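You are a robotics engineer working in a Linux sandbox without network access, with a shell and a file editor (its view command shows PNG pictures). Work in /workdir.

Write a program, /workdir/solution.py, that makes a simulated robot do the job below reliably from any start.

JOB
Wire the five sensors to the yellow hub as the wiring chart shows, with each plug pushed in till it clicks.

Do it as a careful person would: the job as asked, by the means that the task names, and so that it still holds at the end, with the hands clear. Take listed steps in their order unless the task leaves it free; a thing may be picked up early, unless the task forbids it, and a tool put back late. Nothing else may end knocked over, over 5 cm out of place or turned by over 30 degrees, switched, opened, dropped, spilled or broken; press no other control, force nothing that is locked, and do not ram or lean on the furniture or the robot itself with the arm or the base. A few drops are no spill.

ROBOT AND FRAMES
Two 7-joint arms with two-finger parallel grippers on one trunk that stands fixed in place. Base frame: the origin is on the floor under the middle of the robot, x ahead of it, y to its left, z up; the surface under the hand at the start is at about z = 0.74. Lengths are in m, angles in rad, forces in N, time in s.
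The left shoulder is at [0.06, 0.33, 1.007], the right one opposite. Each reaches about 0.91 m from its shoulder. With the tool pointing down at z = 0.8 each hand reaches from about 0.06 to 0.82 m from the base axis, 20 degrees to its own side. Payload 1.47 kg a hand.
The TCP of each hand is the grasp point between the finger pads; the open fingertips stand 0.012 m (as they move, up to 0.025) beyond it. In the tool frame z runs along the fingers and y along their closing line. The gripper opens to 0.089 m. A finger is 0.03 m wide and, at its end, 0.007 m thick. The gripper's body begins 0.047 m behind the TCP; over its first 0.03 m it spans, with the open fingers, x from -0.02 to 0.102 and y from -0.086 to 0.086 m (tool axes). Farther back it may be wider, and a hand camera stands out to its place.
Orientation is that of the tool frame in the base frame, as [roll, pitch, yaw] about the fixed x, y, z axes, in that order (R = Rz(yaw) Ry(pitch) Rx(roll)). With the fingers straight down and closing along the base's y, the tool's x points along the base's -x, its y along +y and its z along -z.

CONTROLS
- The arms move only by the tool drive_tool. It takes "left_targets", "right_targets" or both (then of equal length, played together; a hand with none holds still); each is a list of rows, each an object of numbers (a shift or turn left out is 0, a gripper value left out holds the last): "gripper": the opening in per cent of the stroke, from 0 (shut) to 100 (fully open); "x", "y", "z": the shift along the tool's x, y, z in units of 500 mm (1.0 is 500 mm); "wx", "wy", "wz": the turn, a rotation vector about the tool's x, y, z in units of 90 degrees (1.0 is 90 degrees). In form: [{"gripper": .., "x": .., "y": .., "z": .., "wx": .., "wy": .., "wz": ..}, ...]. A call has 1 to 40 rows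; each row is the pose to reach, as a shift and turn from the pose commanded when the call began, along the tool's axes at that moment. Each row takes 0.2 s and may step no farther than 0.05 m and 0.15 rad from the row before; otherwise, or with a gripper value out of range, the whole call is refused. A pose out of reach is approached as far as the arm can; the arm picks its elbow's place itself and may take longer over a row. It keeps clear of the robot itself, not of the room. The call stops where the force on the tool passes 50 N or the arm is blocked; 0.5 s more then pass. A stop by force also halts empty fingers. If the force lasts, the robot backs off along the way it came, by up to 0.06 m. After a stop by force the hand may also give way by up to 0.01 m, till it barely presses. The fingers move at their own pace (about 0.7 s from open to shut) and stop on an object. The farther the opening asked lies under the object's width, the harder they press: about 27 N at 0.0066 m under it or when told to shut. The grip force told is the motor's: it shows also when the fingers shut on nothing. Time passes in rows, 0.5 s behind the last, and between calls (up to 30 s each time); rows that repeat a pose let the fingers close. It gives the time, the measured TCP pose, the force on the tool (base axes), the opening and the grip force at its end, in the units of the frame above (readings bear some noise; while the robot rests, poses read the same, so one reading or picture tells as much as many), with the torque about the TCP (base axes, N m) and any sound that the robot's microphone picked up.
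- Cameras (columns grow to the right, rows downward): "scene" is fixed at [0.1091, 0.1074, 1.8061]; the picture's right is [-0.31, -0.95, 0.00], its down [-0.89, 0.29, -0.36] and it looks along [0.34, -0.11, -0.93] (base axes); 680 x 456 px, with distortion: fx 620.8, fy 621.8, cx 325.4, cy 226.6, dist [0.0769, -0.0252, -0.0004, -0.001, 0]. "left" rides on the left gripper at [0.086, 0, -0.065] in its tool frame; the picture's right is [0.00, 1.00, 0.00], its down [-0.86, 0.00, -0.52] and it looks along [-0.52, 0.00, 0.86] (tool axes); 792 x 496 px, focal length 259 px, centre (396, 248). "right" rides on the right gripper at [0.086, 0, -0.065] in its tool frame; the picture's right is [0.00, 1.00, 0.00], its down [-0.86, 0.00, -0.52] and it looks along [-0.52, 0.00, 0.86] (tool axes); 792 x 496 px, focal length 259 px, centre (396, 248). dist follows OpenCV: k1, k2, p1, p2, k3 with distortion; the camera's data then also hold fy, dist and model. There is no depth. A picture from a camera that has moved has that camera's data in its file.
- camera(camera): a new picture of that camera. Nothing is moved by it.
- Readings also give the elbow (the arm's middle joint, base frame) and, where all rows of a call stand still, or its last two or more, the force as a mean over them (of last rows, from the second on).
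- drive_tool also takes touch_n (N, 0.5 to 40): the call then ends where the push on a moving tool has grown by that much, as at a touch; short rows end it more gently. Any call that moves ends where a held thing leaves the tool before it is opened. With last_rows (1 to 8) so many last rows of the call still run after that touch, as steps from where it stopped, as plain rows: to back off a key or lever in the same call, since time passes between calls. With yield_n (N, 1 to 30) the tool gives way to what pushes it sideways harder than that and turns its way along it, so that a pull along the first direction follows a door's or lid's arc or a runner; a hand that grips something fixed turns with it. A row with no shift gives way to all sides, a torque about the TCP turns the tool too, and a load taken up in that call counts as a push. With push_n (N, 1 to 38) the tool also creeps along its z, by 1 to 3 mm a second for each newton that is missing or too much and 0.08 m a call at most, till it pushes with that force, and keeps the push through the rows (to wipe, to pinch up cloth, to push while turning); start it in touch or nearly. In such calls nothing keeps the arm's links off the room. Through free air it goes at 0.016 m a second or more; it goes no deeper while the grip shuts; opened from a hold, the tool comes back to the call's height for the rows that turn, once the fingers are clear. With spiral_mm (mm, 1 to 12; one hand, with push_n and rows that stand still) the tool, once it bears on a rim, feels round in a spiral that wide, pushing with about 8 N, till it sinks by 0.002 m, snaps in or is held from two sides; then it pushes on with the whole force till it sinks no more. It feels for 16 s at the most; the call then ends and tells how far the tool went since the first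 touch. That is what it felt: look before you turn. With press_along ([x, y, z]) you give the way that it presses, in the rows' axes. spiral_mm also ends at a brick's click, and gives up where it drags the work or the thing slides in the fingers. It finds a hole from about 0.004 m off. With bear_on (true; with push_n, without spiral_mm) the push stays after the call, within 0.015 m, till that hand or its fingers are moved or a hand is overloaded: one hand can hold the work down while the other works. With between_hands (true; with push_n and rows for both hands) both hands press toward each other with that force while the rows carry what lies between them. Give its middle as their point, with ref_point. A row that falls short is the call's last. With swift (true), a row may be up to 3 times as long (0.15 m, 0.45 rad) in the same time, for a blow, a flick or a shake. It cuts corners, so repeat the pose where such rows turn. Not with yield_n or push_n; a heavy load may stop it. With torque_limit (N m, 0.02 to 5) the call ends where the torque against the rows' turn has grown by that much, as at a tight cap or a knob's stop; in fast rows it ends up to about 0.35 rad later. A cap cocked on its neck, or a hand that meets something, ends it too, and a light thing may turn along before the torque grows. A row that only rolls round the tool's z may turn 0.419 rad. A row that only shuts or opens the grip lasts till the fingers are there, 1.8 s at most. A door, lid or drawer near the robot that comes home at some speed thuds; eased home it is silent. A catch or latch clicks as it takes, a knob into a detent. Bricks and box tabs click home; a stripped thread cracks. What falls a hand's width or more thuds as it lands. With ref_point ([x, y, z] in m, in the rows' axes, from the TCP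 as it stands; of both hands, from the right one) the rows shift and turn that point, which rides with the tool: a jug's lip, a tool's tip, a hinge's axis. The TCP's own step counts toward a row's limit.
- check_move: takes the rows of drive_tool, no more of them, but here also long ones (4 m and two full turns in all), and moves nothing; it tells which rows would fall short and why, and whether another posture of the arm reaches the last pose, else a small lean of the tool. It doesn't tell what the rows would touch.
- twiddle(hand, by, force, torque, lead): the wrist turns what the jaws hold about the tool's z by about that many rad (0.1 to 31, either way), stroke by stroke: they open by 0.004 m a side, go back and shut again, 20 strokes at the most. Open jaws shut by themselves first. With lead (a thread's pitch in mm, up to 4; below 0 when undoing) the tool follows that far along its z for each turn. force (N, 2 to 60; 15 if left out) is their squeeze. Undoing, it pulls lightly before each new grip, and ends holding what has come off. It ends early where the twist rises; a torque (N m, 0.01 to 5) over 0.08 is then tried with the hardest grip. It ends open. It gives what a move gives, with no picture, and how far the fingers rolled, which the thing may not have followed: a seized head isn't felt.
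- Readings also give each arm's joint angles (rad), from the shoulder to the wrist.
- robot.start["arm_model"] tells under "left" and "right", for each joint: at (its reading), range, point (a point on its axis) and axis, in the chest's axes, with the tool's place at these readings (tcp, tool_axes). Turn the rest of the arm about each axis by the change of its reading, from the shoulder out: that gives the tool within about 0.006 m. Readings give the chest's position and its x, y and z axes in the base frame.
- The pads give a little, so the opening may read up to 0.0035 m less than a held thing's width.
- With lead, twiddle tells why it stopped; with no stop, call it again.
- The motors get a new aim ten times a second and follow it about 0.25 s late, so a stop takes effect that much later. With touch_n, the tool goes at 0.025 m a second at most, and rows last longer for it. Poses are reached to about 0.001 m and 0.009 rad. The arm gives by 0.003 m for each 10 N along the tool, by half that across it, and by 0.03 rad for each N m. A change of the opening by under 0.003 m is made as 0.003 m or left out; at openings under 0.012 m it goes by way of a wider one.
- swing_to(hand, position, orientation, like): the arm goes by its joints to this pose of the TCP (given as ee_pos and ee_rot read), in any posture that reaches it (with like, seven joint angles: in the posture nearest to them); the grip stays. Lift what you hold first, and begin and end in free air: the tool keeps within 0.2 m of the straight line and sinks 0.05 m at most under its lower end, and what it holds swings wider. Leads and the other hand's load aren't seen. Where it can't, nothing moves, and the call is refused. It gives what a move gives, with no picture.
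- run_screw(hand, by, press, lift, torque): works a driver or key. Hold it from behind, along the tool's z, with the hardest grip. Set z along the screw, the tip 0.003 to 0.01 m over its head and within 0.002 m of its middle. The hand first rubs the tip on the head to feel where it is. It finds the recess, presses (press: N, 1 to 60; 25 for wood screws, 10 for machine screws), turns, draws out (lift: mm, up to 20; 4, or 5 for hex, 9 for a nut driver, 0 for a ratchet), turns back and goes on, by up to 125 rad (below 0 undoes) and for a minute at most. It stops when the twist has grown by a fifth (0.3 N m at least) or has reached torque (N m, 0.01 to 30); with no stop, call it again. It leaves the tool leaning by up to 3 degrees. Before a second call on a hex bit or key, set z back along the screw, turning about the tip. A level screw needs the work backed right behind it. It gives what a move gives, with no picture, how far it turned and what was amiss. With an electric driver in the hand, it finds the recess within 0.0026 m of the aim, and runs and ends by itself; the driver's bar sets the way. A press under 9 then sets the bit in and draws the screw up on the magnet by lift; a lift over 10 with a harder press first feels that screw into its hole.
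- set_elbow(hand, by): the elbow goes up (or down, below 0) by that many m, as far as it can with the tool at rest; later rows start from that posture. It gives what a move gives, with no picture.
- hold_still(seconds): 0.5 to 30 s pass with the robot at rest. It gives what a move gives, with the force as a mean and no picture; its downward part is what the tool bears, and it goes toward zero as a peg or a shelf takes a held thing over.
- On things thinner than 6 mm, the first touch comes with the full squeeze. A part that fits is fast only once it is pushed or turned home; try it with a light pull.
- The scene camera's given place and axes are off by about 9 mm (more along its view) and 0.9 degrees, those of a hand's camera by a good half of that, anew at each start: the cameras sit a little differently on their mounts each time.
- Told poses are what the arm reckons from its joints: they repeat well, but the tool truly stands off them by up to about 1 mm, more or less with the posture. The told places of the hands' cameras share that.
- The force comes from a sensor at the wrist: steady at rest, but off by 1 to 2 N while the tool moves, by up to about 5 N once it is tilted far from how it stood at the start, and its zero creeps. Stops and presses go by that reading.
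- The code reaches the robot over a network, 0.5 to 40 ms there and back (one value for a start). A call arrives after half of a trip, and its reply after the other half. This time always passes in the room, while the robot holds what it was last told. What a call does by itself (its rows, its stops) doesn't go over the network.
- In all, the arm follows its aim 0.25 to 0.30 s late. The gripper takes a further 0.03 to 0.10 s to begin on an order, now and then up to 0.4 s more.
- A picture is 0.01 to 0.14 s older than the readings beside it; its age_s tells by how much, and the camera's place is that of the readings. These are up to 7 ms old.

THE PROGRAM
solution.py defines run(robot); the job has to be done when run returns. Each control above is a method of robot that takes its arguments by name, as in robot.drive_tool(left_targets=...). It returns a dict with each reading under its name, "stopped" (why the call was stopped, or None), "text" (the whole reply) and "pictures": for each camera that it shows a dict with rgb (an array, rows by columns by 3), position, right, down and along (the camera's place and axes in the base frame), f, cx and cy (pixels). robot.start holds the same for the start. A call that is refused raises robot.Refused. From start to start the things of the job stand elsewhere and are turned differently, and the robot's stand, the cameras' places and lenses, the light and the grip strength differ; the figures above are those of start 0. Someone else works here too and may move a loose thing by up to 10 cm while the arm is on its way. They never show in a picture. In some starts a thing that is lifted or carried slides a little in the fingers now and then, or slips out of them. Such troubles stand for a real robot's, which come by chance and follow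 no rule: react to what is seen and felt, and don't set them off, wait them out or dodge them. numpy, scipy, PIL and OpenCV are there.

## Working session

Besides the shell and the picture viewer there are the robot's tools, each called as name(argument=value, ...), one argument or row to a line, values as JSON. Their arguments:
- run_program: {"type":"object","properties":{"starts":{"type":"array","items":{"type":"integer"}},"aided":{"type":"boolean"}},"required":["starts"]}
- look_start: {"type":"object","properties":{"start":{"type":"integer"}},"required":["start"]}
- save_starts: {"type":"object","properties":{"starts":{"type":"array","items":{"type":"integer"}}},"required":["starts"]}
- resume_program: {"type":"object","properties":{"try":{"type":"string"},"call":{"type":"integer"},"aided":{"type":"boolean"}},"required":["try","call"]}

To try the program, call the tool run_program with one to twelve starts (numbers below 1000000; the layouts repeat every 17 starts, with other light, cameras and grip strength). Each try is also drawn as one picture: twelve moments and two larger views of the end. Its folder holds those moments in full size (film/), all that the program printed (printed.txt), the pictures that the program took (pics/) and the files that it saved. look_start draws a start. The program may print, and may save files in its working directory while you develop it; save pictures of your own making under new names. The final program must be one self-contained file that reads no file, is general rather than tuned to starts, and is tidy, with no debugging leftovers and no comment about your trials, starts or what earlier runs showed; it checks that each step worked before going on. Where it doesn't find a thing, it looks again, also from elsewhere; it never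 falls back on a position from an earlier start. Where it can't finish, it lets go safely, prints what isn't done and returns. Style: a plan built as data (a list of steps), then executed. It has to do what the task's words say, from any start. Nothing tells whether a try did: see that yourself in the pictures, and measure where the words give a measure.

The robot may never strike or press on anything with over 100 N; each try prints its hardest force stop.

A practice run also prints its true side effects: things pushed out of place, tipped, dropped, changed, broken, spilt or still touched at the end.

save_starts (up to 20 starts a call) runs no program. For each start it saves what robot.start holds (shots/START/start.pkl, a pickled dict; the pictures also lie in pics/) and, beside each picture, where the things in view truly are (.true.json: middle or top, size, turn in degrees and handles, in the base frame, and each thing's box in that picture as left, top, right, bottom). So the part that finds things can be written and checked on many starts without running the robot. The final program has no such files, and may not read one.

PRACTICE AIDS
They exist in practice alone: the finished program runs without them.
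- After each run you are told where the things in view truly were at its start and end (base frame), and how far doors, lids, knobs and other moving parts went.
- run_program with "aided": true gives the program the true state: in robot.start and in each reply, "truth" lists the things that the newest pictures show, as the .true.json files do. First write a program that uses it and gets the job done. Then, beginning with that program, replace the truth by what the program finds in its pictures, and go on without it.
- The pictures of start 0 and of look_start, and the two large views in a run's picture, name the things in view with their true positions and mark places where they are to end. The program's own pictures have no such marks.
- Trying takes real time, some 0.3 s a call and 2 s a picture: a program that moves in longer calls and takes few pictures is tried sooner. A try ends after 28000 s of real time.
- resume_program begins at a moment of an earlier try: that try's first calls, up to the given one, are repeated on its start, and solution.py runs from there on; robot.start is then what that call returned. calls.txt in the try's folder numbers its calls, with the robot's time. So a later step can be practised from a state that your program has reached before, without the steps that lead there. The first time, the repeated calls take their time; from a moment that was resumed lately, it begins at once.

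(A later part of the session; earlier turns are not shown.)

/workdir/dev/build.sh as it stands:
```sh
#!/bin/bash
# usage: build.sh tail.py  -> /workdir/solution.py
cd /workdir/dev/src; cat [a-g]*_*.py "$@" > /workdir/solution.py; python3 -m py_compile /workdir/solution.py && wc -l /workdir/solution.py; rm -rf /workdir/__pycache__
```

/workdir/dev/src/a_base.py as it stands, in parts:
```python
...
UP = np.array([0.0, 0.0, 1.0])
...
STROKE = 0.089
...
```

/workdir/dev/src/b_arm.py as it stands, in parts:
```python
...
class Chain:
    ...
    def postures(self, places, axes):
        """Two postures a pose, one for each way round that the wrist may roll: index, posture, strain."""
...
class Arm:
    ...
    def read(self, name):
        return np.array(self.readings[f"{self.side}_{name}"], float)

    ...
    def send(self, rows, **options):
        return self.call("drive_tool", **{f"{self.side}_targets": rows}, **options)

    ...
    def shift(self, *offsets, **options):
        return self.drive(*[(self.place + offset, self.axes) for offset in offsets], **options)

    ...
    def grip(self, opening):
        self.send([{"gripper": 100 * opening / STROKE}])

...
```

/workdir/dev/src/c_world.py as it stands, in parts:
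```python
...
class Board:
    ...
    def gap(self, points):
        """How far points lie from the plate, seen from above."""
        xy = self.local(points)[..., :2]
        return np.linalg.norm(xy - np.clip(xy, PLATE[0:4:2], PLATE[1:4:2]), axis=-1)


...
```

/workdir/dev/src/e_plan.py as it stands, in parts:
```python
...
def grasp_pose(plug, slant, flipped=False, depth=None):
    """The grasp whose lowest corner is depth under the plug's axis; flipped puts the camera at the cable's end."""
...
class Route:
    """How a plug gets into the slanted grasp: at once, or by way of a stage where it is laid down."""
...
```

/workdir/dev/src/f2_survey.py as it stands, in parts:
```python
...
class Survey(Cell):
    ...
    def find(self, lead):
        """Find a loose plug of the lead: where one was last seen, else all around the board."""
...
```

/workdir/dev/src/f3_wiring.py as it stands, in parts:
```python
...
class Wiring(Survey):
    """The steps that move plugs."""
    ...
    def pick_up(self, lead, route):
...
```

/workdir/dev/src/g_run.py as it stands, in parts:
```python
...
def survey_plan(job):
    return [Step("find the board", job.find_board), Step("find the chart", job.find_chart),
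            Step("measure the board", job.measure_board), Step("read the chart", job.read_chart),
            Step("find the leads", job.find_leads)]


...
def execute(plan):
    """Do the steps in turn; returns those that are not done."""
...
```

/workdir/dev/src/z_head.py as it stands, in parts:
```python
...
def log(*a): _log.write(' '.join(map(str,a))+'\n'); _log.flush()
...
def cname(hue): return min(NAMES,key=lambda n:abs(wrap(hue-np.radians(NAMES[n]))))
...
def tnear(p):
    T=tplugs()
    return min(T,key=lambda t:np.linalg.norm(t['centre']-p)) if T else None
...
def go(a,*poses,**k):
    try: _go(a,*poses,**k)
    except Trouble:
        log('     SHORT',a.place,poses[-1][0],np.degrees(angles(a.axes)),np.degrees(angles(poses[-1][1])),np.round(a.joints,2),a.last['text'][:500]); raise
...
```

```bash
cd /workdir/runs; cat > ../dev/lg.sh <<'E'
#!/bin/bash
# lg.sh run start : condensed log
grep -v "  pic\|NOT DONE\|     t=\|^left_\|^right\|^chest" /workdir/runs/$1_start$2/log.txt | sed -n '6,$p' | sed 's/from the left//; s/ 0.747\]/]/g; s/, 0.74[78]\]/]/g; s/ r0 / /g' | cut -c1-${3:-170}
E
chmod +x ../dev/lg.sh; for s in 3 9 13; do echo "=== $s"; ../dev/lg.sh 017 $s; done
```

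```text
=== 3
>> done: choose a lead from port 2 to sensor 4 
  found green [[0.632 0.283] h183 m0.86]<gr [0.634, 0.284,] h183 t90> [[0.63  0.329] h182 m0.84]<gr [0.632, 0.329] h182 t88> 174
  route to 6: cost 5.0 left slant 0 flip False [[0.632 0.283] h183 m0.86] stage [[0.611 0.226 0.748] h240 m1.00] left
  closed w=0.0148 gf=25.0 held [19.868 -0.    23.861] plug z 0.7475 <gr [0.634, 0.284] h183 t90> [-2.7  0.4  0.5]
     !! drive_tool None stopped in row 5 (left hand): the held thing left the tool; the commanded pose is now the measured one
  closed w=0.0152 gf=24.9 held [ 5.722  0.    47.62 ] plug z 0.7495 <gr [0.626, 0.245,] h226 t90> [-23.7   2.7  -2.5]
>> plug it into port 2: the plug slid away between the fingers
  found green [[0.626 0.245] h205 m0.86]<gr [0.627, 0.246] h205 t90> [[0.616 0.335] h187 m0.81]<gr [0.616, 0.336] h186 t90> 195
  route to 6: cost 3.4 left slant 0 flip False [[0.626 0.245] h205 m0.86] stage [[0.611 0.226 0.748] h240 m1.00] left
  closed w=0.0152 gf=24.5 held [20.035 -0.    22.9  ] plug z 0.7475 <gr [0.627, 0.246,] h206 t90> [-1.9  0.6 -0.5]
  closed w=0.0148 gf=20.6 held [ 6.343  0.    47.168] plug z 0.7473 <gr [0.612, 0.228,] h239 t90> [-1.9 -0.2 -0.3]
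  hover socket 6 heading 240 slide 1.0 hole [-0.62  -0.127  0.   ]
>> done: plug it into port 2
  found green [[0.576 0.333] h129 m0.85]<gr [0.577, 0.333] h130 t90> 117
  route to 3: cost 4.4 left slant 20 flip False [[0.576 0.333] h129 m0.85] stage [[0.693 0.415 0.748] h100 m1.00] left
  closed w=0.0148 gf=24.6 held [18.168  0.    32.729] plug z 0.7475 <gr [0.576, 0.331,] h131 t90> [-1.7  0.2 -0.5]
  closed w=0.0148 gf=21.4 held [ 6.586  0.    47.497] plug z 0.7478 <gr [0.693, 0.411,] h100 t90> [-3.5 -0.  -0.8]
  hover socket 3 heading 240 slide 0.3 hole [-0.633  0.096  0.   ]
>> done: plug it into sensor 4 
>> done: choose a lead from port 5 to sensor 3 
  found purple [[ 0.518 -0.232 ] h207 m0.91]<pu [0.519, -0.232,] h206 t90> [[ 0.538 -0.273 ] h206 m0.89]<pu [0.539, -0.272,] h206 t90> 240
  route to 9: cost 3.9 right slant 0 flip False [[ 0.538 -0.273 ] h206 m0.89] stage [[ 0.571 -0.294  0.748] h240 m1.00] right
  closed w=0.0148 gf=24.7 held [20.284  0.    22.558] plug z 0.7475 <pu [0.539, -0.272] h206 t90> [-1.2 -0.1  0.5]
>> plug it into port 5: the fingers did not close on the plug
  found purple [[ 0.519 -0.232 ] h206 m0.90]<pu [0.519, -0.232] h205 t90> [[ 0.553 -0.313 ] h223 m0.89]<pu [0.553, -0.312] h223 t90> 246
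  route to 9: cost 3.5 right slant 20 flip False [[ 0.553 -0.313 ] h223 m0.89] stage [[ 0.571 -0.294  0.748] h240 m1.00] right
  closed w=0.0152 gf=24.5 held [18.262  0.    32.595] plug z 0.7475 <pu [0.553, -0.312] h223 t90> [-1.2 -0.4  0.5]
  closed w=0.0152 gf=24.9 held [ 6.139 -0.    47.255] plug z 0.7475 <pu [0.567, -0.299,] h236 t90> [ 6.5 -0.7 -0.5]
  closed w=0.0156 gf=24.8 held [ 4.235 -0.    48.94 ] plug z 0.7475 <pu [0.56, -0.305,] h226 t90> [ 7.7 -3.5 -0.5]
  closed w=0.0156 gf=21.3 held [ 6.801 -0.    48.126] plug z 0.7475 <pu [0.56, -0.305,] h226 t90> [ 7.7 -3.6 -0.5]
  closed w=0.0148 gf=25.0 held [ 4.663 -0.    48.88 ] plug z 0.7475 <pu [0.562, -0.309,] h240 t90> [ 0.3  0.2 -0.5]
     !! drive_tool None stopped in row 1 (right hand): the held thing left the tool; the commanded pose is now the measured one
  closed w=0.0156 gf=20.8 held [ 6.674 -0.    48.029] plug z 0.7477 <pu [0.558, -0.313,] h235 t90> [ 5.8 -1.2 -0.7]
  closed w=0.0148 gf=25.0 held [ 4.636  0.    48.611] plug z 0.7475 <pu [0.559, -0.314,] h239 t90> [-1.3 -0.3 -0.5]
>> plug it into port 5: the plug slid away between the fingers
  found purple [[ 0.519 -0.232 ] h204 m0.91]<pu [0.52, -0.231] h204 t90> [[ 0.556 -0.313 ] h225 m0.90]<pu [0.557, -0.312] h226 t90> 248
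  route to 9: cost 3.4 right slant 20 flip False [[ 0.556 -0.313 ] h225 m0.90] stage [[ 0.571 -0.294  0.748] h240 m1.00] right
  closed w=0.0148 gf=24.8 held [18.354 -0.    32.92 ] plug z 0.7475 <pu [0.557, -0.312] h226 t90> [-0.4 -0.1  0.5]
>> plug it into port 5: the fingers did not close on the plug
  found purple [[ 0.52  -0.232 ] h205 m0.92]<pu [0.52, -0.231] h205 t90> [[ 0.556 -0.312 ] h225 m0.90]<pu [0.556, -0.311] h224 t90> 254
  route to 9: cost 3.4 right slant 20 flip False [[ 0.556 -0.312 ] h225 m0.90] stage [[ 0.571 -0.294  0.748] h240 m1.00] right
  closed w=0.0148 gf=25.1 held [18.022  0.    32.889] plug z 0.7475 <pu [0.556, -0.311] h224 t90> [-0.5  0.4  0.5]
     !! drive_tool None stopped in row 1 (right hand): the held thing left the tool; the commanded pose is now the measured one
>> plug it into port 5: the fingers did not close on the plug
  found purple [[ 0.52  -0.231 ] h205 m0.91]<pu [0.52, -0.231] h205 t90> [[ 0.556 -0.312 ] h224 m0.91]<pu [0.556, -0.312] h224 t90> 256
  route to 9: cost 3.4 right slant 20 flip False [[ 0.556 -0.312 ] h224 m0.91] stage [[ 0.571 -0.294  0.748] h240 m1.00] right
  closed w=0.0152 gf=24.6 held [17.53  -0.    31.753] plug z 0.7475 <pu [0.555, -0.311] h224 t90> [-1.9 -0.2  0.5]
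  closed w=0.0152 gf=22.6 held [ 6.694  0.    47.681] plug z 0.7474 <pu [0.567, -0.298] h236 t90> [ 5.6 -1.4  0.6]
  closed w=0.0156 gf=25.1 held [ 4.511  0.    48.531] plug z 0.7475 <pu [0.561, -0.305,] h227 t90> [ 7.7 -3.2 -0.5]
  closed w=0.0156 gf=22.0 held [ 6.576  0.    47.567] plug z 0.7474 <pu [0.56, -0.306,] h227 t90> [ 9.1 -3.5 -0.4]
  closed w=0.0148 gf=25.2 held [ 3.859 -0.    48.536] plug z 0.7475 <pu [0.562, -0.308] h239 t90> [-0.3 -0.2  0.5]
  closed w=0.0152 gf=22.8 held [ 6.345 -0.    47.568] plug z 0.7489 <pu [0.558, -0.313,] h235 t90> [ 6.1 -1.  -1.9]
  closed w=0.0152 gf=25.2 held [ 3.794 -0.    48.329] plug z 0.7475 <pu [0.559, -0.313] h238 t90> [-1.2 -0.6  0.5]
>> plug it into port 5: the plug slid away between the fingers
  found purple [[ 0.52  -0.232 ] h204 m0.92]<pu [0.521, -0.231] h204 t90> [[ 0.557 -0.313 ] h226 m0.91]<pu [0.558, -0.312] h227 t90> 260
  route to 9: cost 3.4 right slant 20 flip False [[ 0.557 -0.313 ] h226 m0.91] stage [[ 0.571 -0.294  0.748] h240 m1.00] right
  closed w=0.0148 gf=24.7 held [17.847  0.    32.84 ] plug z 0.7475 <pu [0.559, -0.313] h227 t90> [-0.3  0.2  0.5]
  closed w=0.0152 gf=23.8 held [ 6.231  0.    47.252] plug z 0.7476 <pu [0.568, -0.3,] h236 t90> [ 6.9 -0.7 -0.6]
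  closed w=0.0152 gf=24.7 held [ 4.563 -0.    48.643] plug z 0.7475 <pu [0.563, -0.305,] h235 t90> [ 5.6 -1.  -0.5]
  closed w=0.0156 gf=22.8 held [ 6.566 -0.    47.46 ] plug z 0.7475 <pu [0.559, -0.306,] h227 t90> [ 8.4 -3.7 -0.5]
  closed w=0.0152 gf=24.9 held [ 4.695 -0.    48.694] plug z 0.7475 <pu [0.56, -0.311] h237 t90> [ 2.2 -0.8  0.5]
  closed w=0.0156 gf=23.9 held [ 6.678 -0.    48.284] plug z 0.7489 <pu [0.557, -0.314,] h233 t90> [ 6.3 -1.8 -1.9]
  closed w=0.0148 gf=25.3 held [ 4.487 -0.    48.178] plug z 0.7475 <pu [0.559, -0.314] h240 t91> [-1.5  0.1  0.5]
>> plug it into port 5: the plug slid away between the fingers
END 479.0 [('purple', []), ('blue', []), ('orange', []), ('yellow', []), ('green', [np.int64(6), 3])]
=== 9
>> done: choose a lead from port 2 to sensor 4 
  found green [[0.551 0.158] h193 m0.90]<gr [0.551, 0.158,] h14 t90> [[0.577 0.12 ] h221 m0.89]<gr [0.578, 0.12] h41 t93> 198
  route to 6: cost 3.1 left slant 0 flip False [[0.551 0.158] h193 m0.90] stage [[0.521 0.158] h220 m1.00] left
  closed w=0.0148 gf=28.0 held [20.053  0.    23.881] plug z 0.7475 <gr [0.551, 0.157] h13 t90> [-0.2  0.4  0.5]
  closed w=0.0148 gf=24.0 held [ 7.126 -0.    48.407] plug z 0.7485 <gr [0.521, 0.159] h39 t90> [-0.8 -0.3 -0.5]
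  hover socket 6 heading 230 slide 0.5 hole [-0.052  0.217  0.   ]
>> done: plug it into port 2
  found green [[0.547 0.108] h155 m0.92]<gr [0.548, 0.107] h336 t90> 61
  route to 3: cost 6.3 left slant 0 flip True [[0.547 0.108] h155 m0.92] stage [[0.48  0.129] h200 m1.00] left
  closed w=0.0148 gf=28.3 held [-19.75   -0.     23.581] plug z 0.7475 <gr [0.548, 0.108,] h336 t90> [-0.6 -0.3 -0.5]
  found green [[0.484 0.13 ] h161 m0.90]<gr [0.484, 0.13,] h340 t90> 90
  route to 3: cost 5.9 left slant 0 flip True [[0.484 0.13 ] h161 m0.90] stage [[0.48  0.129] h200 m1.00] left
  closed w=0.0148 gf=27.6 held [-20.502  -0.     23.341] plug z 0.7475 <gr [0.485, 0.131,] h340 t90> [-1.1  0.  -0.5]
  found green [[0.484 0.129] h160 m0.90]<gr [0.484, 0.129,] h339 t90> 89
  route to 3: cost 5.9 left slant 0 flip True [[0.484 0.129] h160 m0.90] stage [[0.48  0.129] h200 m1.00] left
  closed w=0.0148 gf=28.2 held [-19.57   -0.     23.057] plug z 0.7475 <gr [0.484, 0.13,] h340 t90> [-0.9 -0.2 -0.5]
  found green [[0.485 0.128] h157 m0.90]<gr [0.485, 0.128,] h336 t90> 95
  route to 3: cost 6.0 left slant 0 flip True [[0.485 0.128] h157 m0.90] stage [[0.48  0.129] h200 m1.00] left
  closed w=0.0148 gf=28.1 held [-20.414   0.     23.859] plug z 0.7475 <gr [0.486, 0.129,] h337 t90> [-0.9  0.1 -0.5]
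>> plug it into sensor 4 : the plug does not come to lie within reach
  found green [[0.483 0.13 ] h160 m0.90]<gr [0.483, 0.13] h340 t90> 100
  route to 3: cost 5.9 left slant 0 flip True [[0.483 0.13 ] h160 m0.90] stage [[0.48  0.129] h200 m1.00] left
  closed w=0.0148 gf=27.9 held [-19.913  -0.     23.799] plug z 0.7475 <gr [0.483, 0.13] h339 t90> [-0.5  0.3  0.5]
  found green [[0.484 0.129] h158 m0.91]<gr [0.484, 0.129] h339 t90> 91
  route to 3: cost 6.0 left slant 0 flip True [[0.484 0.129] h158 m0.91] stage [[0.48  0.129] h200 m1.00] left
  closed w=0.0148 gf=28.0 held [-19.742  -0.     23.639] plug z 0.7475 <gr [0.484, 0.13,] h338 t90> [-0.5 -0.3 -0.5]
  found green [[0.484 0.129] h161 m0.90]<gr [0.484, 0.129,] h340 t90> 96
  route to 3: cost 5.9 left slant 0 flip True [[0.484 0.129] h161 m0.90] stage [[0.48  0.129] h200 m1.00] left
  closed w=0.0148 gf=27.6 held [-20.27  -0.    23.42] plug z 0.7475 <gr [0.485, 0.13,] h340 t90> [-1.4  0.1 -0.5]
  found green [[0.485 0.129] h159 m0.90]<gr [0.485, 0.129,] h339 t90> 82
  route to 3: cost 6.0 left slant 0 flip True [[0.485 0.129] h159 m0.90] stage [[0.48  0.129] h200 m1.00] left
  closed w=0.0148 gf=27.4 held [-20.74  -0.    23.5 ] plug z 0.7475 <gr [0.485, 0.13,] h338 t90> [-0.9 -0.  -0.5]
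>> plug it into sensor 4 : the plug does not come to lie within reach
  found green [[0.484 0.13 ] h160 m0.89]<gr [0.484, 0.13,] h339 t90> 94
  route to 3: cost 5.9 left slant 0 flip True [[0.484 0.13 ] h160 m0.89] stage [[0.48  0.129] h200 m1.00] left
  closed w=0.0148 gf=27.7 held [-19.696   0.     22.86 ] plug z 0.7475 <gr [0.485, 0.131,] h338 t90> [-1.1 -0.3 -0.5]
  found green [[0.484 0.128] h159 m0.90]<gr [0.484, 0.129,] h339 t90> 94
  route to 3: cost 6.0 left slant 0 flip True [[0.484 0.128] h159 m0.90] stage [[0.48  0.129] h200 m1.00] left
  closed w=0.0148 gf=27.8 held [-20.04  -0.    23.94] plug z 0.7475 <gr [0.484, 0.129,] h338 t90> [-0.8  0.5 -0.5]
  found green [[0.485 0.129] h160 m0.91]<gr [0.485, 0.129] h341 t90> 88
  route to 3: cost 6.0 left slant 0 flip True [[0.485 0.129] h160 m0.91] stage [[0.48  0.129] h200 m1.00] left
  closed w=0.0148 gf=28.0 held [-20.287  -0.     23.599] plug z 0.7475 <gr [0.485, 0.129] h340 t90> [-1.3  0.1  0.5]
  found green [[0.484 0.13 ] h160 m0.90]<gr [0.484, 0.13] h339 t90> 96
  route to 3: cost 5.9 left slant 0 flip True [[0.484 0.13 ] h160 m0.90] stage [[0.48  0.129] h200 m1.00] left
  closed w=0.0148 gf=27.2 held [-20.092  -0.     23.539] plug z 0.7475 <gr [0.484, 0.131,] h339 t90> [-0.8 -0.4 -0.5]
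>> plug it into sensor 4 : the plug does not come to lie within reach
  found green [[0.484 0.129] h160 m0.90]<gr [0.484, 0.13,] h340 t90> 95
  route to 3: cost 5.9 left slant 0 flip True [[0.484 0.129] h160 m0.90] stage [[0.48  0.129] h200 m1.00] left
  closed w=0.0148 gf=28.3 held [-19.1     0.     23.337] plug z 0.7475 <gr [0.485, 0.131,] h339 t90> [-1.1 -0.1 -0.5]
  found green [[0.485 0.128] h158 m0.91]<gr [0.485, 0.128,] h338 t90> 89
  route to 3: cost 6.0 left slant 0 flip True [[0.485 0.128] h158 m0.91] stage [[0.48  0.129] h200 m1.00] left
  closed w=0.0148 gf=27.3 held [-19.526  -0.     23.439] plug z 0.7475 <gr [0.485, 0.128,] h338 t90> [-1.4  0.4 -0.5]
  found green [[0.485 0.129] h158 m0.90]<gr [0.484, 0.129] h339 t90> 86
  route to 3: cost 6.0 left slant 0 flip True [[0.485 0.129] h158 m0.90] stage [[0.48  0.129] h200 m1.00] left
  closed w=0.0148 gf=27.3 held [-20.466  -0.     23.618] plug z 0.7475 <gr [0.484, 0.129,] h339 t90> [-0.4  0.3 -0.5]
  found green [[0.483 0.128] h156 m0.90]<gr [0.483, 0.129,] h336 t90> 105
  route to 3: cost 6.0 left slant 0 flip True [[0.483 0.128] h156 m0.90] stage [[0.48  0.129] h200 m1.00] left
  closed w=0.0148 gf=27.7 held [-19.911   0.     23.5  ] plug z 0.7475 <gr [0.483, 0.13,] h335 t90> [-0.6 -0.1 -0.5]
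>> plug it into sensor 4 : the plug does not come to lie within reach
  found green [[0.484 0.13 ] h161 m0.90]<gr [0.484, 0.13] h340 t90> 98
  route to 3: cost 5.9 left slant 0 flip True [[0.484 0.13 ] h161 m0.90] stage [[0.48  0.129] h200 m1.00] left
  closed w=0.0148 gf=28.2 held [-20.022  -0.     23.8  ] plug z 0.7475 <gr [0.484, 0.13,] h340 t90> [-0.8  0.2 -0.5]
  found green [[0.484 0.128] h160 m0.90]<gr [0.484, 0.129,] h340 t90> 81
  route to 3: cost 5.9 left slant 0 flip True [[0.484 0.128] h160 m0.90] stage [[0.48  0.129] h200 m1.00] left
  closed w=0.0148 gf=28.0 held [-20.538  -0.     23.258] plug z 0.7475 <gr [0.484, 0.128,] h339 t90> [-0.8  0.5 -0.5]
  found green [[0.482 0.13 ] h160 m0.90]<gr [0.482, 0.13] h339 t90> 96
  route to 3: cost 5.9 left slant 0 flip True [[0.482 0.13 ] h160 m0.90] stage [[0.48  0.129] h200 m1.00] left
  closed w=0.0148 gf=27.5 held [-20.338  -0.     22.819] plug z 0.7475 <gr [0.483, 0.131] h338 t90> [-1.4 -0.1  0.5]
  found green [[0.484 0.13 ] h159 m0.90]<gr [0.484, 0.13] h339 t90> 95
  route to 3: cost 6.0 left slant 0 flip True [[0.484 0.13 ] h159 m0.90] stage [[0.48  0.129] h200 m1.00] left
  closed w=0.0148 gf=27.6 held [-19.837   0.     22.939] plug z 0.7475 <gr [0.485, 0.131,] h337 t90> [-1.3 -0.  -0.5]
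>> plug it into sensor 4 : the plug does not come to lie within reach
  found green [[0.484 0.129] h159 m0.90]<gr [0.484, 0.129] h339 t90> 89
  route to 3: cost 6.0 left slant 0 flip True [[0.484 0.129] h159 m0.90] stage [[0.48  0.129] h200 m1.00] left
  closed w=0.0148 gf=27.9 held [-20.184   0.     23.399] plug z 0.7475 <gr [0.485, 0.131,] h339 t90> [-1.1  0.  -0.5]
  found green [[0.483 0.13 ] h161 m0.90]<gr [0.483, 0.13,] h340 t90> 97
  route to 3: cost 5.9 left slant 0 flip True [[0.483 0.13 ] h161 m0.90] stage [[0.48  0.129] h200 m1.00] left
  closed w=0.0148 gf=28.0 held [-19.421  -0.     23.44 ] plug z 0.7475 <gr [0.483, 0.13,] h340 t90> [-0.6  0.3 -0.5]
  found green [[0.485 0.129] h161 m0.90]<gr [0.485, 0.129] h341 t90> 97
  route to 3: cost 5.9 left slant 0 flip True [[0.485 0.129] h161 m0.90] stage [[0.48  0.129] h200 m1.00] left
  closed w=0.0148 gf=28.1 held [-19.597  -0.     22.561] plug z 0.7475 <gr [0.485, 0.13] h340 t90> [-0.8 -0.1  0.5]
  found green [[0.485 0.129] h160 m0.90]<gr [0.485, 0.129,] h340 t90> 89
  route to 3: cost 6.0 left slant 0 flip True [[0.485 0.129] h160 m0.90] stage [[0.48  0.129] h200 m1.00] left
  closed w=0.0148 gf=28.2 held [-20.95   -0.     22.616] plug z 0.7475 <gr [0.485, 0.13,] h340 t90> [-0.7  0.3 -0.5]
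>> plug it into sensor 4 : the plug does not come to lie within reach
END 709.6 [('purple', []), ('blue', []), ('yellow', []), ('orange', []), ('green', [np.int64(6)])]
=== 13
>> done: choose a lead from port 2 to sensor 4 
  found green [[0.526 0.125] h197 m0.91]<gr [0.525, 0.125,] h198 t90> [[0.513 0.168] h197 m0.91]<gr [0.513, 0.168] h197 t89> 193
  route to 6: cost 2.6 left slant 60 flip False [[0.513 0.168] h197 m0.91] None
  closed w=0.0148 gf=27.4 held [ 4.209 -0.    48.626] plug z 0.7475 <gr [0.513, 0.168] h197 t89> [0.5 0.5 0.5]
  closed w=0.0148 gf=23.3 held [ 6.305 -0.    47.427] plug z 0.7465 <gr [0.513, 0.168] h197 t89> [0.5 0.5 1.5]
  hover socket 6 heading 240 slide -0.4 hole [0.173 0.1   0.   ]
>> done: plug it into port 2
  found green [[0.517 0.157] h136 m0.90]<gr [0.516, 0.156] h316 t90> 94
  route to 3: cost 3.3 left slant 0 flip False [[0.517 0.157] h136 m0.90] stage [[0.431 0.193] h140 m1.00] left
  closed w=0.0148 gf=28.0 held [20.68   0.    23.858] plug z 0.7475 <gr [0.516, 0.155] h312 t90> [-1.7  0.4  0.5]
>> plug it into sensor 4 : the fingers did not close on the plug
  found green [[0.472 0.145] h145 m0.87]<gr [0.472, 0.145] h326 t90> 85
  route to 3: cost 3.4 right slant 0 flip False [[0.472 0.145] h145 m0.87] stage [[0.431 0.193] h140 m1.00] right
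  closed w=0.0148 gf=28.1 held [20.3    0.    22.301] plug z 0.7475 <gr [0.471, 0.144,] h326 t90> [-1.1  0.3 -0.5]
>> plug it into sensor 4 : the fingers did not close on the plug
  found green [[0.473 0.147] h148 m0.88]<gr [0.472, 0.147] h327 t90> 95
  route to 3: cost 3.4 right slant 0 flip False [[0.473 0.147] h148 m0.88] stage [[0.431 0.193] h140 m1.00] right
  closed w=0.0148 gf=27.9 held [19.762  0.    23.44 ] plug z 0.7475 <gr [0.471, 0.147,] h328 t90> [-0.7 -0.3 -0.5]
>> plug it into sensor 4 : the fingers did not close on the plug
  found green [[0.471 0.148] h148 m0.87]<gr [0.471, 0.149] h328 t90> 98
  route to 3: cost 3.4 right slant 0 flip False [[0.471 0.148] h148 m0.87] stage [[0.431 0.193] h140 m1.00] right
  closed w=0.0148 gf=27.6 held [20.228  0.    23.801] plug z 0.7475 <gr [0.47, 0.147,] h327 t90> [-2.1  0.3 -0.5]
>> plug it into sensor 4 : the fingers did not close on the plug
  found green [[0.476 0.144] h149 m0.87]<gr [0.475, 0.144] h328 t90> 90
  route to 3: cost 3.4 right slant 0 flip False [[0.476 0.144] h149 m0.87] stage [[0.431 0.193] h140 m1.00] right
  closed w=0.0148 gf=27.7 held [19.934 -0.    23.14 ] plug z 0.7475 <gr [0.475, 0.144,] h329 t90> [-1.7 -0.  -0.5]
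>> plug it into sensor 4 : the fingers did not close on the plug
  found green [[0.471 0.147] h148 m0.88]<gr [0.47, 0.147] h328 t90> 87
  route to 3: cost 3.4 right slant 0 flip False [[0.471 0.147] h148 m0.88] stage [[0.431 0.193] h140 m1.00] right
  closed w=0.0148 gf=28.2 held [20.056  0.    23.5  ] plug z 0.7475 <gr [0.47, 0.146] h332 t90> [-1.3  0.1  0.5]
>> plug it into sensor 4 : the fingers did not close on the plug
END 398.3 [('purple', []), ('blue', []), ('orange', []), ('yellow', []), ('green', [np.int64(6)])]
```

```bash
cd /workdir/dev/src; cat > z_e3.py <<'E'
def run(robot):
  try:
    c=Wiring(robot); execute(survey_plan(c)); arm=c.arms[0]
    G=[l for l in c.leads if cname(l.hue)=='green'][0]
    c.find(G); plug=max(G.loose,key=lambda p:c.board.gap(p.middle)); pl,ax=grasp_pose(plug,0.0); _,q,st=arm.chain.postures(pl[None],ax[None])
    c.pick_up(G,Route(0,arm,plug,q[st.argmin()],0.0)); arm.grip(0.02); base=grasp_pose(plug,0.0,depth=0.005); arm.go(base)
    def show(tag):
        t=tnear(arm.place); log(f"   {tag:28s} t={arm.readings['clock']:.1f} w={arm.read('width')} gf={arm.read('gripper_force')} rel {np.round((t['centre']-arm.place)@arm.axes*1e3)} tilt {t['tilt']} F {arm.read('force')}")
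    def reset():
        arm.go(base,step=0.02); arm.grip(0.02); show('reset')
    for first,light in ((0,0.00035),(0,0.0006),(0.0121,0.00035),(0.0113,0.00035),(0.0135,0.00035)):
        arm.grip(first); w=float(arm.read('width')); arm.shift(0.008*UP); show(f'hard {first}'); arm.grip(w-light); show(f'light {light}'); reset()
    arm.grip(0); w=float(arm.read('width')); arm.shift(0.008*UP); show('hard'); arm.send([{'gripper':100*o/STROKE} for o in np.linspace(0.008,w-0.0004,8)]); show('ramp'); reset()
    for light in (0.0003,0.0005,0.0007):
        arm.grip(w-light); show(f'from open {light}'); arm.shift(0.008*UP); show('lifted'); arm.shift(0.05*plug.way); show('dragged'); arm.shift(-0.05*plug.way); show('back'); reset()
    arm.grip(0); arm.grip(w-0.0005); show('from shut on table'); arm.shift(0.008*UP); show('lifted'); arm.shift(0.05*plug.way); show('dragged'); arm.shift(0.06*UP); show('high')
  except Exception: log(traceback.format_exc())
E
cd ..; ./build.sh z_head.py z_e3.py; ./lg.sh 017 0 | grep -v "found\|closed" | cut -c1-130
```

```text
1559 /workdir/solution.py
>> done: choose a lead from port 2 to sensor 4 
  route to 6: cost 1.9 left slant 60 flip False [[0.397 0.202] h177 m0.88] None
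  hover socket 6 heading 270 slide 0.1 hole [0.1 0.5 0. ]
>> done: plug it into port 2
  route to 3: cost 4.0 right slant 0 flip False [[0.417 0.183] h152 m0.87] stage [[0.42  0.213] h140 m1.00] right
  hover socket 3 heading 300 slide 1.0 hole [0.683 0.183 0.   ]
>> done: plug it into sensor 4 
>> done: choose a lead from port 5 to sensor 3 
  route to 9: cost 2.1 right slant 60 flip False [[ 0.435 -0.329 ] h168 m0.90] None
  hover socket 9 heading 40 slide 0.4 hole [0.897 0.291 0.   ]
>> done: plug it into port 5
  route to 2: cost 3.1 right slant 20 flip False [[ 0.587 -0.372  0.748] h274 m0.79] stage [[ 0.541 -0.344 ] h240 m1.00] right
  hover socket 2 heading 60 slide 0.9 hole [0.693 0.4   0.   ]
>> done: plug it into sensor 3 
>> done: choose a lead from sensor 1  to port 3
  route to 0: cost 1.8 left slant 60 flip False [[0.363 0.309] h187 m0.89] None
  hover socket 0 heading 300 slide -0.3 hole [0.646 0.32  0.   ]
>> done: plug it into sensor 1 
  route to 7: cost 3.6 left slant 0 flip False [[0.531 0.294] h66 m0.80] stage [[0.543 0.305] h100 m1.00] left
  hover socket 7 heading 250 slide 0.4 hole [0.051 0.444 0.   ]
>> done: plug it into port 3
>> done: choose a lead from port 1 to sensor 2 
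  route to 5: cost 5.2 left slant 0 flip False [[0.403 0.098 0.752] h85 r-29 m0.51] stage [[0.503 0.275] h100 m1.00] left
>> plug it into port 1: the plug is not where it was seen
  route to 5: cost 4.1 right slant 0 flip False [[ 0.449 -0.4   ] h155 m0.77] stage [[ 0.46  -0.337 ] h140 m1.00] right
  hover socket 5 heading 110 slide 1.3 hole [0.513 0.239 0.   ]
>> done: plug it into port 1
  route to 1: cost 3.6 right slant 20 flip False [[ 0.485 -0.277 ] h243 m0.90] stage [[ 0.46  -0.313 ] h220 m1.00] right
>> plug it into sensor 2 : the plug slid away between the fingers
  route to 1: cost 3.3 right slant 20 flip False [[ 0.48  -0.295 ] h229 m0.86] stage [[ 0.46  -0.313 ] h220 m1.00] right
     !! drive_tool None stopped in row 1 (right hand): the held thing left the tool; the commanded pose is now the measured one
>> plug it into sensor 2 : the plug slid away between the fingers
  route to 1: cost 3.3 right slant 20 flip False [[ 0.48  -0.294 ] h229 m0.86] stage [[ 0.46  -0.313 ] h220 m1.00] right
>> plug it into sensor 2 : the plug slid away between the fingers
  route to 1: cost 3.3 right slant 20 flip False [[ 0.476 -0.298 ] h231 m0.87] stage [[ 0.46  -0.313 ] h220 m1.00] right
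     !! drive_tool None stopped in row 1 (right hand): the held thing left the tool; the commanded pose is now the measured one
>> plug it into sensor 2 : the plug slid away between the fingers
  route to 1: cost 3.3 right slant 20 flip False [[ 0.481 -0.294 ] h229 m0.86] stage [[ 0.46  -0.313 ] h220 m1.00] right
     !! drive_tool None stopped in row 1 (right hand): the held thing left the tool; the commanded pose is now the measured one
>> plug it into sensor 2 : the plug slid away between the fingers
  route to 1: cost 3.3 right slant 20 flip False [[ 0.476 -0.297 ] h230 m0.86] stage [[ 0.46  -0.313 ] h220 m1.00] right
  hover socket 1 heading 90 slide 1.4 hole [0. 0. 0.]
>> done: plug it into sensor 2 
>> done: choose a lead from sensor 5  to port 4
  route to 4: cost 3.1 left slant 60 flip False [[0.484 0.383] h187 m0.90] None
  hover socket 4 heading 110 slide -0.3 hole [ 0.248 -0.197  0.   ]
>> done: plug it into sensor 5 
  route to 8: cost 6.2 right slant 40 flip False [[0.55  0.136 0.758] h91 r-28 m0.75] stage [[ 0.541 -0.276 ] h120 m1.00] right
>> plug it into port 4: the fingers did not close on the plug
  route to 8: cost 3.6 right slant 60 flip False [[ 0.582 -0.25  ] h37 m0.83] None
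  hover socket 8 heading 10 slide 0.3 hole [0.712 0.585 0.   ]
>> done: plug it into port 4
>> done: clear the hands
END 839.9 [('purple', [np.int64(9), 2]), ('blue', [np.int64(5), 1]), ('orange', [0, np.int64(7)]), ('green', [np.int64(6), 3]), ('
```

run_program(
  starts=[1,6],
  aided=true,
)

```text
start 1: the program ran to its end; ended at 106 s after 89 calls; force stops 0; side effects: sw green lead a is still touched; picture: runs/018_start1/film.png
truly, at the start (base frame, m): yellow lead middle [0.513, 0.473, 0.743]; yellow plug middle [0.378, 0.454, 0.747], turned -72.0 degrees; yellow plug middle [0.392, 0.41, 0.747], turned -72.0 degrees; orange lead middle [0.599, 0.38, 0.743]; orange plug middle [0.462, 0.379, 0.747], turned -80.0 degrees; orange plug middle [0.47, 0.334, 0.747], turned -80.0 degrees; green lead middle [0.611, 0.237, 0.743]; green plug middle [0.481, 0.278, 0.747], turned -98.0 degrees; green plug middle [0.475, 0.233, 0.747], turned -98.0 degrees; purple lead middle [0.656, -0.198, 0.743]; purple plug middle [0.521, -0.218, 0.747], turned -74.0 degrees; purple plug middle [0.536, -0.261, 0.747], turned -71.0 degrees; blue lead middle [0.522, -0.363, 0.743]; blue plug middle [0.39, -0.332, 0.747], turned -94.0 degrees; blue plug middle [0.387, -0.377, 0.747], turned -94.0 degrees
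truly, at the end (base frame, m): yellow lead middle [0.513, 0.473, 0.743]; yellow plug middle [0.378, 0.454, 0.747], turned -72.0 degrees; yellow plug middle [0.392, 0.41, 0.747], turned -72.0 degrees; orange lead middle [0.599, 0.38, 0.743]; orange plug middle [0.462, 0.379, 0.747], turned -80.0 degrees; orange plug middle [0.47, 0.334, 0.747], turned -80.0 degrees; green lead middle [0.567, 0.262, 0.764]; green plug middle [0.431, 0.285, 0.816], turned -98.0 degrees; green plug middle [0.443, 0.216, 0.748], turned -88.0 degrees; purple lead middle [0.656, -0.198, 0.743]; purple plug middle [0.521, -0.218, 0.747], turned -74.0 degrees; purple plug middle [0.536, -0.261, 0.747], turned -71.0 degrees; blue lead middle [0.522, -0.363, 0.743]; blue plug middle [0.39, -0.332, 0.747], turned -94.0 degrees; blue plug middle [0.387, -0.377, 0.747], turned -94.0 degrees

start 6: the program ran to its end; ended at 112 s after 89 calls; force stops 0; side effects: sw green lead a is still touched; picture: runs/018_start6/film.png
truly, at the start (base frame, m): yellow lead middle [0.68, 0.479, 0.743]; yellow plug middle [0.545, 0.5, 0.747], turned -89.0 degrees; yellow plug middle [0.546, 0.454, 0.747], turned -89.0 degrees; orange lead middle [0.674, 0.394, 0.743]; orange plug middle [0.538, 0.377, 0.747], turned -73.0 degrees; orange plug middle [0.552, 0.333, 0.747], turned -73.0 degrees; green lead middle [0.637, 0.285, 0.743]; green plug middle [0.502, 0.269, 0.747], turned -74.0 degrees; green plug middle [0.514, 0.226, 0.747], turned -74.0 degrees; purple lead middle [0.725, -0.231, 0.743]; purple plug middle [0.589, -0.245, 0.747], turned -74.0 degrees; purple plug middle [0.602, -0.289, 0.747], turned -74.0 degrees; blue lead middle [0.616, -0.305, 0.743]; blue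 plug middle [0.479, -0.321, 0.747], turned -52.0 degrees; blue plug middle [0.508, -0.357, 0.747], turned -52.0 degrees
truly, at the end (base frame, m): yellow lead middle [0.68, 0.479, 0.743]; yellow plug middle [0.545, 0.5, 0.747], turned -89.0 degrees; yellow plug middle [0.546, 0.454, 0.747], turned -89.0 degrees; orange lead middle [0.674, 0.394, 0.743]; orange plug middle [0.538, 0.377, 0.747], turned -73.0 degrees; orange plug middle [0.552, 0.333, 0.747], turned -73.0 degrees; green lead middle [0.587, 0.29, 0.763]; green plug middle [0.451, 0.255, 0.815], turned -74.0 degrees; green plug middle [0.494, 0.203, 0.748], turned -68.0 degrees; blue lead middle [0.616, -0.305, 0.743]; blue plug middle [0.479, -0.321, 0.747], turned -52.0 degrees; blue plug middle [0.508, -0.357, 0.747], turned -52.0 degrees
```

```bash
cd /workdir; for s in 1 6; do echo "== $s"; grep "rel \|!!\|Trace" runs/018_start$s/log.txt | cut -c1-120; done
```

```text
== 1
   hard 0                       t=53.9 w=0.0148 gf=28.1 rel [-4.  0. 20.] tilt 90 F [ 0.  -0.3 -0.3]
   light 0.00035                t=55.2 w=0.0148 gf=0.1 rel [-4.  0. 29.] tilt 90 F [ 0.3  0.  -0.1]
   reset                        t=56.9 w=0.0201 gf=0.1 rel [-3.  1. 21.] tilt 90 F [ 0.1 -0.1 -0.2]
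   hard 0                       t=58.8 w=0.0151 gf=27.8 rel [-4.  0. 21.] tilt 90 F [-0.1 -0.2 -0.4]
   light 0.0006                 t=60.1 w=0.0148 gf=0.0 rel [-3.  0. 28.] tilt 90 F [ 0.   0.  -0.3]
   reset                        t=61.8 w=0.0201 gf=0.0 rel [-3.  0. 21.] tilt 90 F [ 0.3 -0.1  0.1]
   hard 0.0121                  t=64.2 w=0.0148 gf=16.6 rel [-4.  1. 20.] tilt 90 F [ 0.5 -0.2 -0.2]
   light 0.00035                t=65.4 w=0.0139 gf=0.1 rel [-4.  1. 28.] tilt 90 F [ 0.7 -0.4  0. ]
   reset                        t=66.9 w=0.0196 gf=0.0 rel [-3. -0. 22.] tilt 90 F [ 0.2 -0.1  0. ]
   hard 0.0113                  t=69.3 w=0.0148 gf=16.1 rel [-3.  0. 21.] tilt 90 F [ 0.3  0.  -0.5]
   light 0.00035                t=70.6 w=0.0139 gf=0.0 rel [-3.  2. 30.] tilt 90 F [ 0.1  0.1 -0.1]
   reset                        t=72.5 w=0.0196 gf=0.0 rel [-4. -1. 20.] tilt 90 F [ 0.2 -0.1  0. ]
   hard 0.0135                  t=74.9 w=0.0148 gf=28.1 rel [-4.  1. 19.] tilt 90 F [ 0.3 -0.1 -0.5]
   light 0.00035                t=76.2 w=0.0148 gf=0.1 rel [-4.  1. 28.] tilt 90 F [ 0.3 -0.2  0. ]
   reset                        t=77.9 w=0.0196 gf=0.1 rel [-3. -0. 21.] tilt 90 F [ 0.4 -0.2  0.1]
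   hard                         t=79.7 w=0.0148 gf=27.2 rel [-3.  1. 20.] tilt 90 F [ 0.4  0.  -0.4]
   ramp                         t=82.4 w=0.0145 gf=0.1 rel [-3.  1. 28.] tilt 90 F [ 0.2  0.  -0.1]
   reset                        t=84.1 w=0.0196 gf=0.0 rel [-4.  3. 21.] tilt 90 F [ 0.5 -0.2 -0.3]
   from open 0.0003             t=85.0 w=0.0148 gf=0.6 rel [-4.  1. 21.] tilt 90 F [ 0.4 -0.2  0. ]
   lifted                       t=85.8 w=0.0148 gf=0.0 rel [-3.  1. 20.] tilt 90 F [ 0.1  0.  -0.2]
   dragged                      t=86.7 w=0.0148 gf=0.6 rel [-3.  1. 20.] tilt 90 F [ 0.2 -0.1  0. ]
   back                         t=87.7 w=0.0148 gf=0.9 rel [-4.  0. 20.] tilt 90 F [0.2 0.2 0. ]
   reset                        t=89.4 w=0.0201 gf=0.1 rel [-3.  0. 21.] tilt 90 F [0.4 0.1 0. ]
   from open 0.0005             t=90.3 w=0.0151 gf=2.3 rel [-4.  0. 20.] tilt 90 F [ 0.2 -0.1 -0.1]
   lifted                       t=91.0 w=0.0151 gf=2.7 rel [-3.  1. 21.] tilt 90 F [ 0.4 -0.1 -0.4]
   dragged                      t=92.1 w=0.0151 gf=2.8 rel [-3.  1. 21.] tilt 90 F [ 0.2  0.1 -0.3]
   back                         t=93.0 w=0.0151 gf=2.9 rel [-4.  0. 21.] tilt 90 F [ 0.5  0.  -0.5]
   reset                        t=94.7 w=0.0196 gf=0.1 rel [-3.  0. 21.] tilt 90 F [0.4 0.  0.1]
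   from open 0.0007             t=95.7 w=0.0148 gf=2.3 rel [-3.  0. 20.] tilt 90 F [ 0.2  0.4 -0.3]
   lifted                       t=96.4 w=0.0148 gf=2.7 rel [-3.  0. 21.] tilt 90 F [ 0.6  0.4 -0.4]
   dragged                      t=97.3 w=0.0148 gf=2.8 rel [-3.  1. 21.] tilt 90 F [ 0.2  0.3 -0.3]
   back                         t=98.3 w=0.0148 gf=3.1 rel [-3.  1. 21.] tilt 90 F [ 0.7  0.1 -0.2]
   reset                        t=100.0 w=0.0196 gf=0.0 rel [-3. -0. 21.] tilt 90 F [0.3 0.  0. ]
   from shut on table           t=102.2 w=0.0151 gf=2.0 rel [-3.  1. 20.] tilt 90 F [ 0.1  0.1 -0.1]
   lifted                       t=103.0 w=0.0151 gf=2.1 rel [-3.  1. 21.] tilt 90 F [-0.1  0.1 -0.2]
   dragged                      t=103.9 w=0.0151 gf=1.9 rel [-3.  1. 21.] tilt 90 F [ 0.7  0.2 -0.5]
   high                         t=106.4 w=0.0151 gf=2.1 rel [-3.  1. 20.] tilt 90 F [ 0.5  0.  -0.6]
== 6
   hard 0                       t=61.6 w=0.0148 gf=27.8 rel [-4. -0. 21.] tilt 90 F [ 0.2  0.  -0.6]
   light 0.00035                t=62.9 w=0.0148 gf=0.1 rel [-3. -0. 28.] tilt 90 F [-0.1 -0.1 -0.2]
   reset                        t=64.6 w=0.02 gf=0.2 rel [-4.  0. 21.] tilt 90 F [-0.1 -0.2  0.1]
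   hard 0                       t=66.7 w=0.0148 gf=27.8 rel [-4. -0. 21.] tilt 90 F [ 0.1 -0.5 -0.2]
   light 0.0006                 t=68.0 w=0.0141 gf=0.1 rel [-4. -0. 29.] tilt 90 F [ 0.2 -0.2 -0.1]
   reset                        t=69.6 w=0.02 gf=0.0 rel [-3.  0. 21.] tilt 90 F [-0.1 -0.2  0.4]
   hard 0.0121                  t=72.2 w=0.0152 gf=16.8 rel [-4. -0. 20.] tilt 90 F [ 0.2 -0.3 -0.1]
   light 0.00035                t=73.6 w=0.0152 gf=0.1 rel [-4.  1. 28.] tilt 90 F [ 0.1 -0.3 -0.2]
   reset                        t=75.2 w=0.02 gf=0.0 rel [-3.  0. 21.] tilt 90 F [ 0.  -0.2  0. ]
   hard 0.0113                  t=77.1 w=0.0148 gf=15.7 rel [-3. -0. 21.] tilt 90 F [-0.4 -0.6 -0.3]
   light 0.00035                t=78.5 w=0.0141 gf=0.0 rel [-4. -0. 28.] tilt 90 F [ 0.  -0.4 -0.3]
   reset                        t=80.1 w=0.02 gf=0.0 rel [-3. -0. 20.] tilt 90 F [ 0.  -0.4 -0.1]
   hard 0.0135                  t=82.0 w=0.0148 gf=18.6 rel [-3.  0. 20.] tilt 90 F [-0.2 -0.2 -0.2]
   light 0.00035                t=83.3 w=0.0141 gf=0.0 rel [-3. -0. 28.] tilt 90 F [-0.1  0.  -0.3]
   reset                        t=84.8 w=0.0196 gf=0.0 rel [-3. -2. 21.] tilt 90 F [ 0.2 -0.3 -0.2]
   hard                         t=86.5 w=0.0148 gf=28.1 rel [-3.  0. 20.] tilt 90 F [-0.2 -0.5 -0.5]
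   ramp                         t=89.2 w=0.0141 gf=0.0 rel [-4. -1. 29.] tilt 90 F [ 0.  -0.2 -0.2]
   reset                        t=90.7 w=0.0196 gf=0.1 rel [-3. -0. 21.] tilt 90 F [ 0.1 -0.4 -0.1]
   from open 0.0003             t=91.6 w=0.0148 gf=0.1 rel [-3. -0. 21.] tilt 90 F [ 0.2 -0.4 -0.1]
   lifted                       t=92.4 w=0.0148 gf=0.3 rel [-4. -0. 21.] tilt 92 F [ 0.2 -0.2 -0.4]
   dragged                      t=93.3 w=0.0148 gf=0.2 rel [-3. -0. 20.] tilt 92 F [-0.1  0.1 -0.5]
   back                         t=94.3 w=0.0148 gf=0.1 rel [-4. -1. 20.] tilt 93 F [-0.6 -0.1 -0.5]
   reset                        t=95.9 w=0.02 gf=0.1 rel [-3.  0. 22.] tilt 90 F [-0.2 -0.4 -0.2]
   from open 0.0005             t=96.9 w=0.0148 gf=2.3 rel [-3.  0. 21.] tilt 90 F [-0.4 -0.4  0. ]
   lifted                       t=97.6 w=0.0148 gf=3.2 rel [-3.  0. 22.] tilt 90 F [-0.1 -0.7 -0.7]
   dragged                      t=98.6 w=0.0148 gf=2.1 rel [-3. -1. 21.] tilt 90 F [-0.2 -0.4 -0.3]
   back                         t=99.5 w=0.0148 gf=1.9 rel [-3. -0. 21.] tilt 90 F [ 0.  -0.5 -0.5]
   reset                        t=101.4 w=0.0196 gf=0.0 rel [-2. -1. 22.] tilt 90 F [ 0.1 -0.2 -0.2]
   from open 0.0007             t=102.3 w=0.0148 gf=2.3 rel [-2. -1. 21.] tilt 90 F [ 0.3 -0.3 -0.3]
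   lifted                       t=103.1 w=0.0148 gf=2.6 rel [-3.  0. 21.] tilt 90 F [-0.2 -0.4 -0.6]
   dragged                      t=104.1 w=0.0148 gf=2.8 rel [-2. -0. 21.] tilt 90 F [ 0.2 -0.4 -0.4]
   back                         t=105.0 w=0.0148 gf=2.7 rel [-3. -0. 22.] tilt 90 F [-0.3 -0.1 -0.6]
   reset                        t=106.7 w=0.0196 gf=0.1 rel [-2. -0. 22.] tilt 90 F [-0.3 -0.3 -0.2]
   from shut on table           t=108.9 w=0.0152 gf=2.6 rel [-1.  0. 21.] tilt 90 F [-0.2 -0.3 -0.3]
   lifted                       t=109.7 w=0.0152 gf=2.8 rel [-1.  0. 21.] tilt 90 F [-0.3 -0.3 -0.5]
   dragged                      t=110.6 w=0.0152 gf=2.5 rel [-1.  0. 21.] tilt 90 F [-0.3 -0.4 -0.3]
   high                         t=111.5 w=0.0148 gf=2.1 rel [-1.  0. 21.] tilt 90 F [ 0.2 -0.3 -0.8]
```

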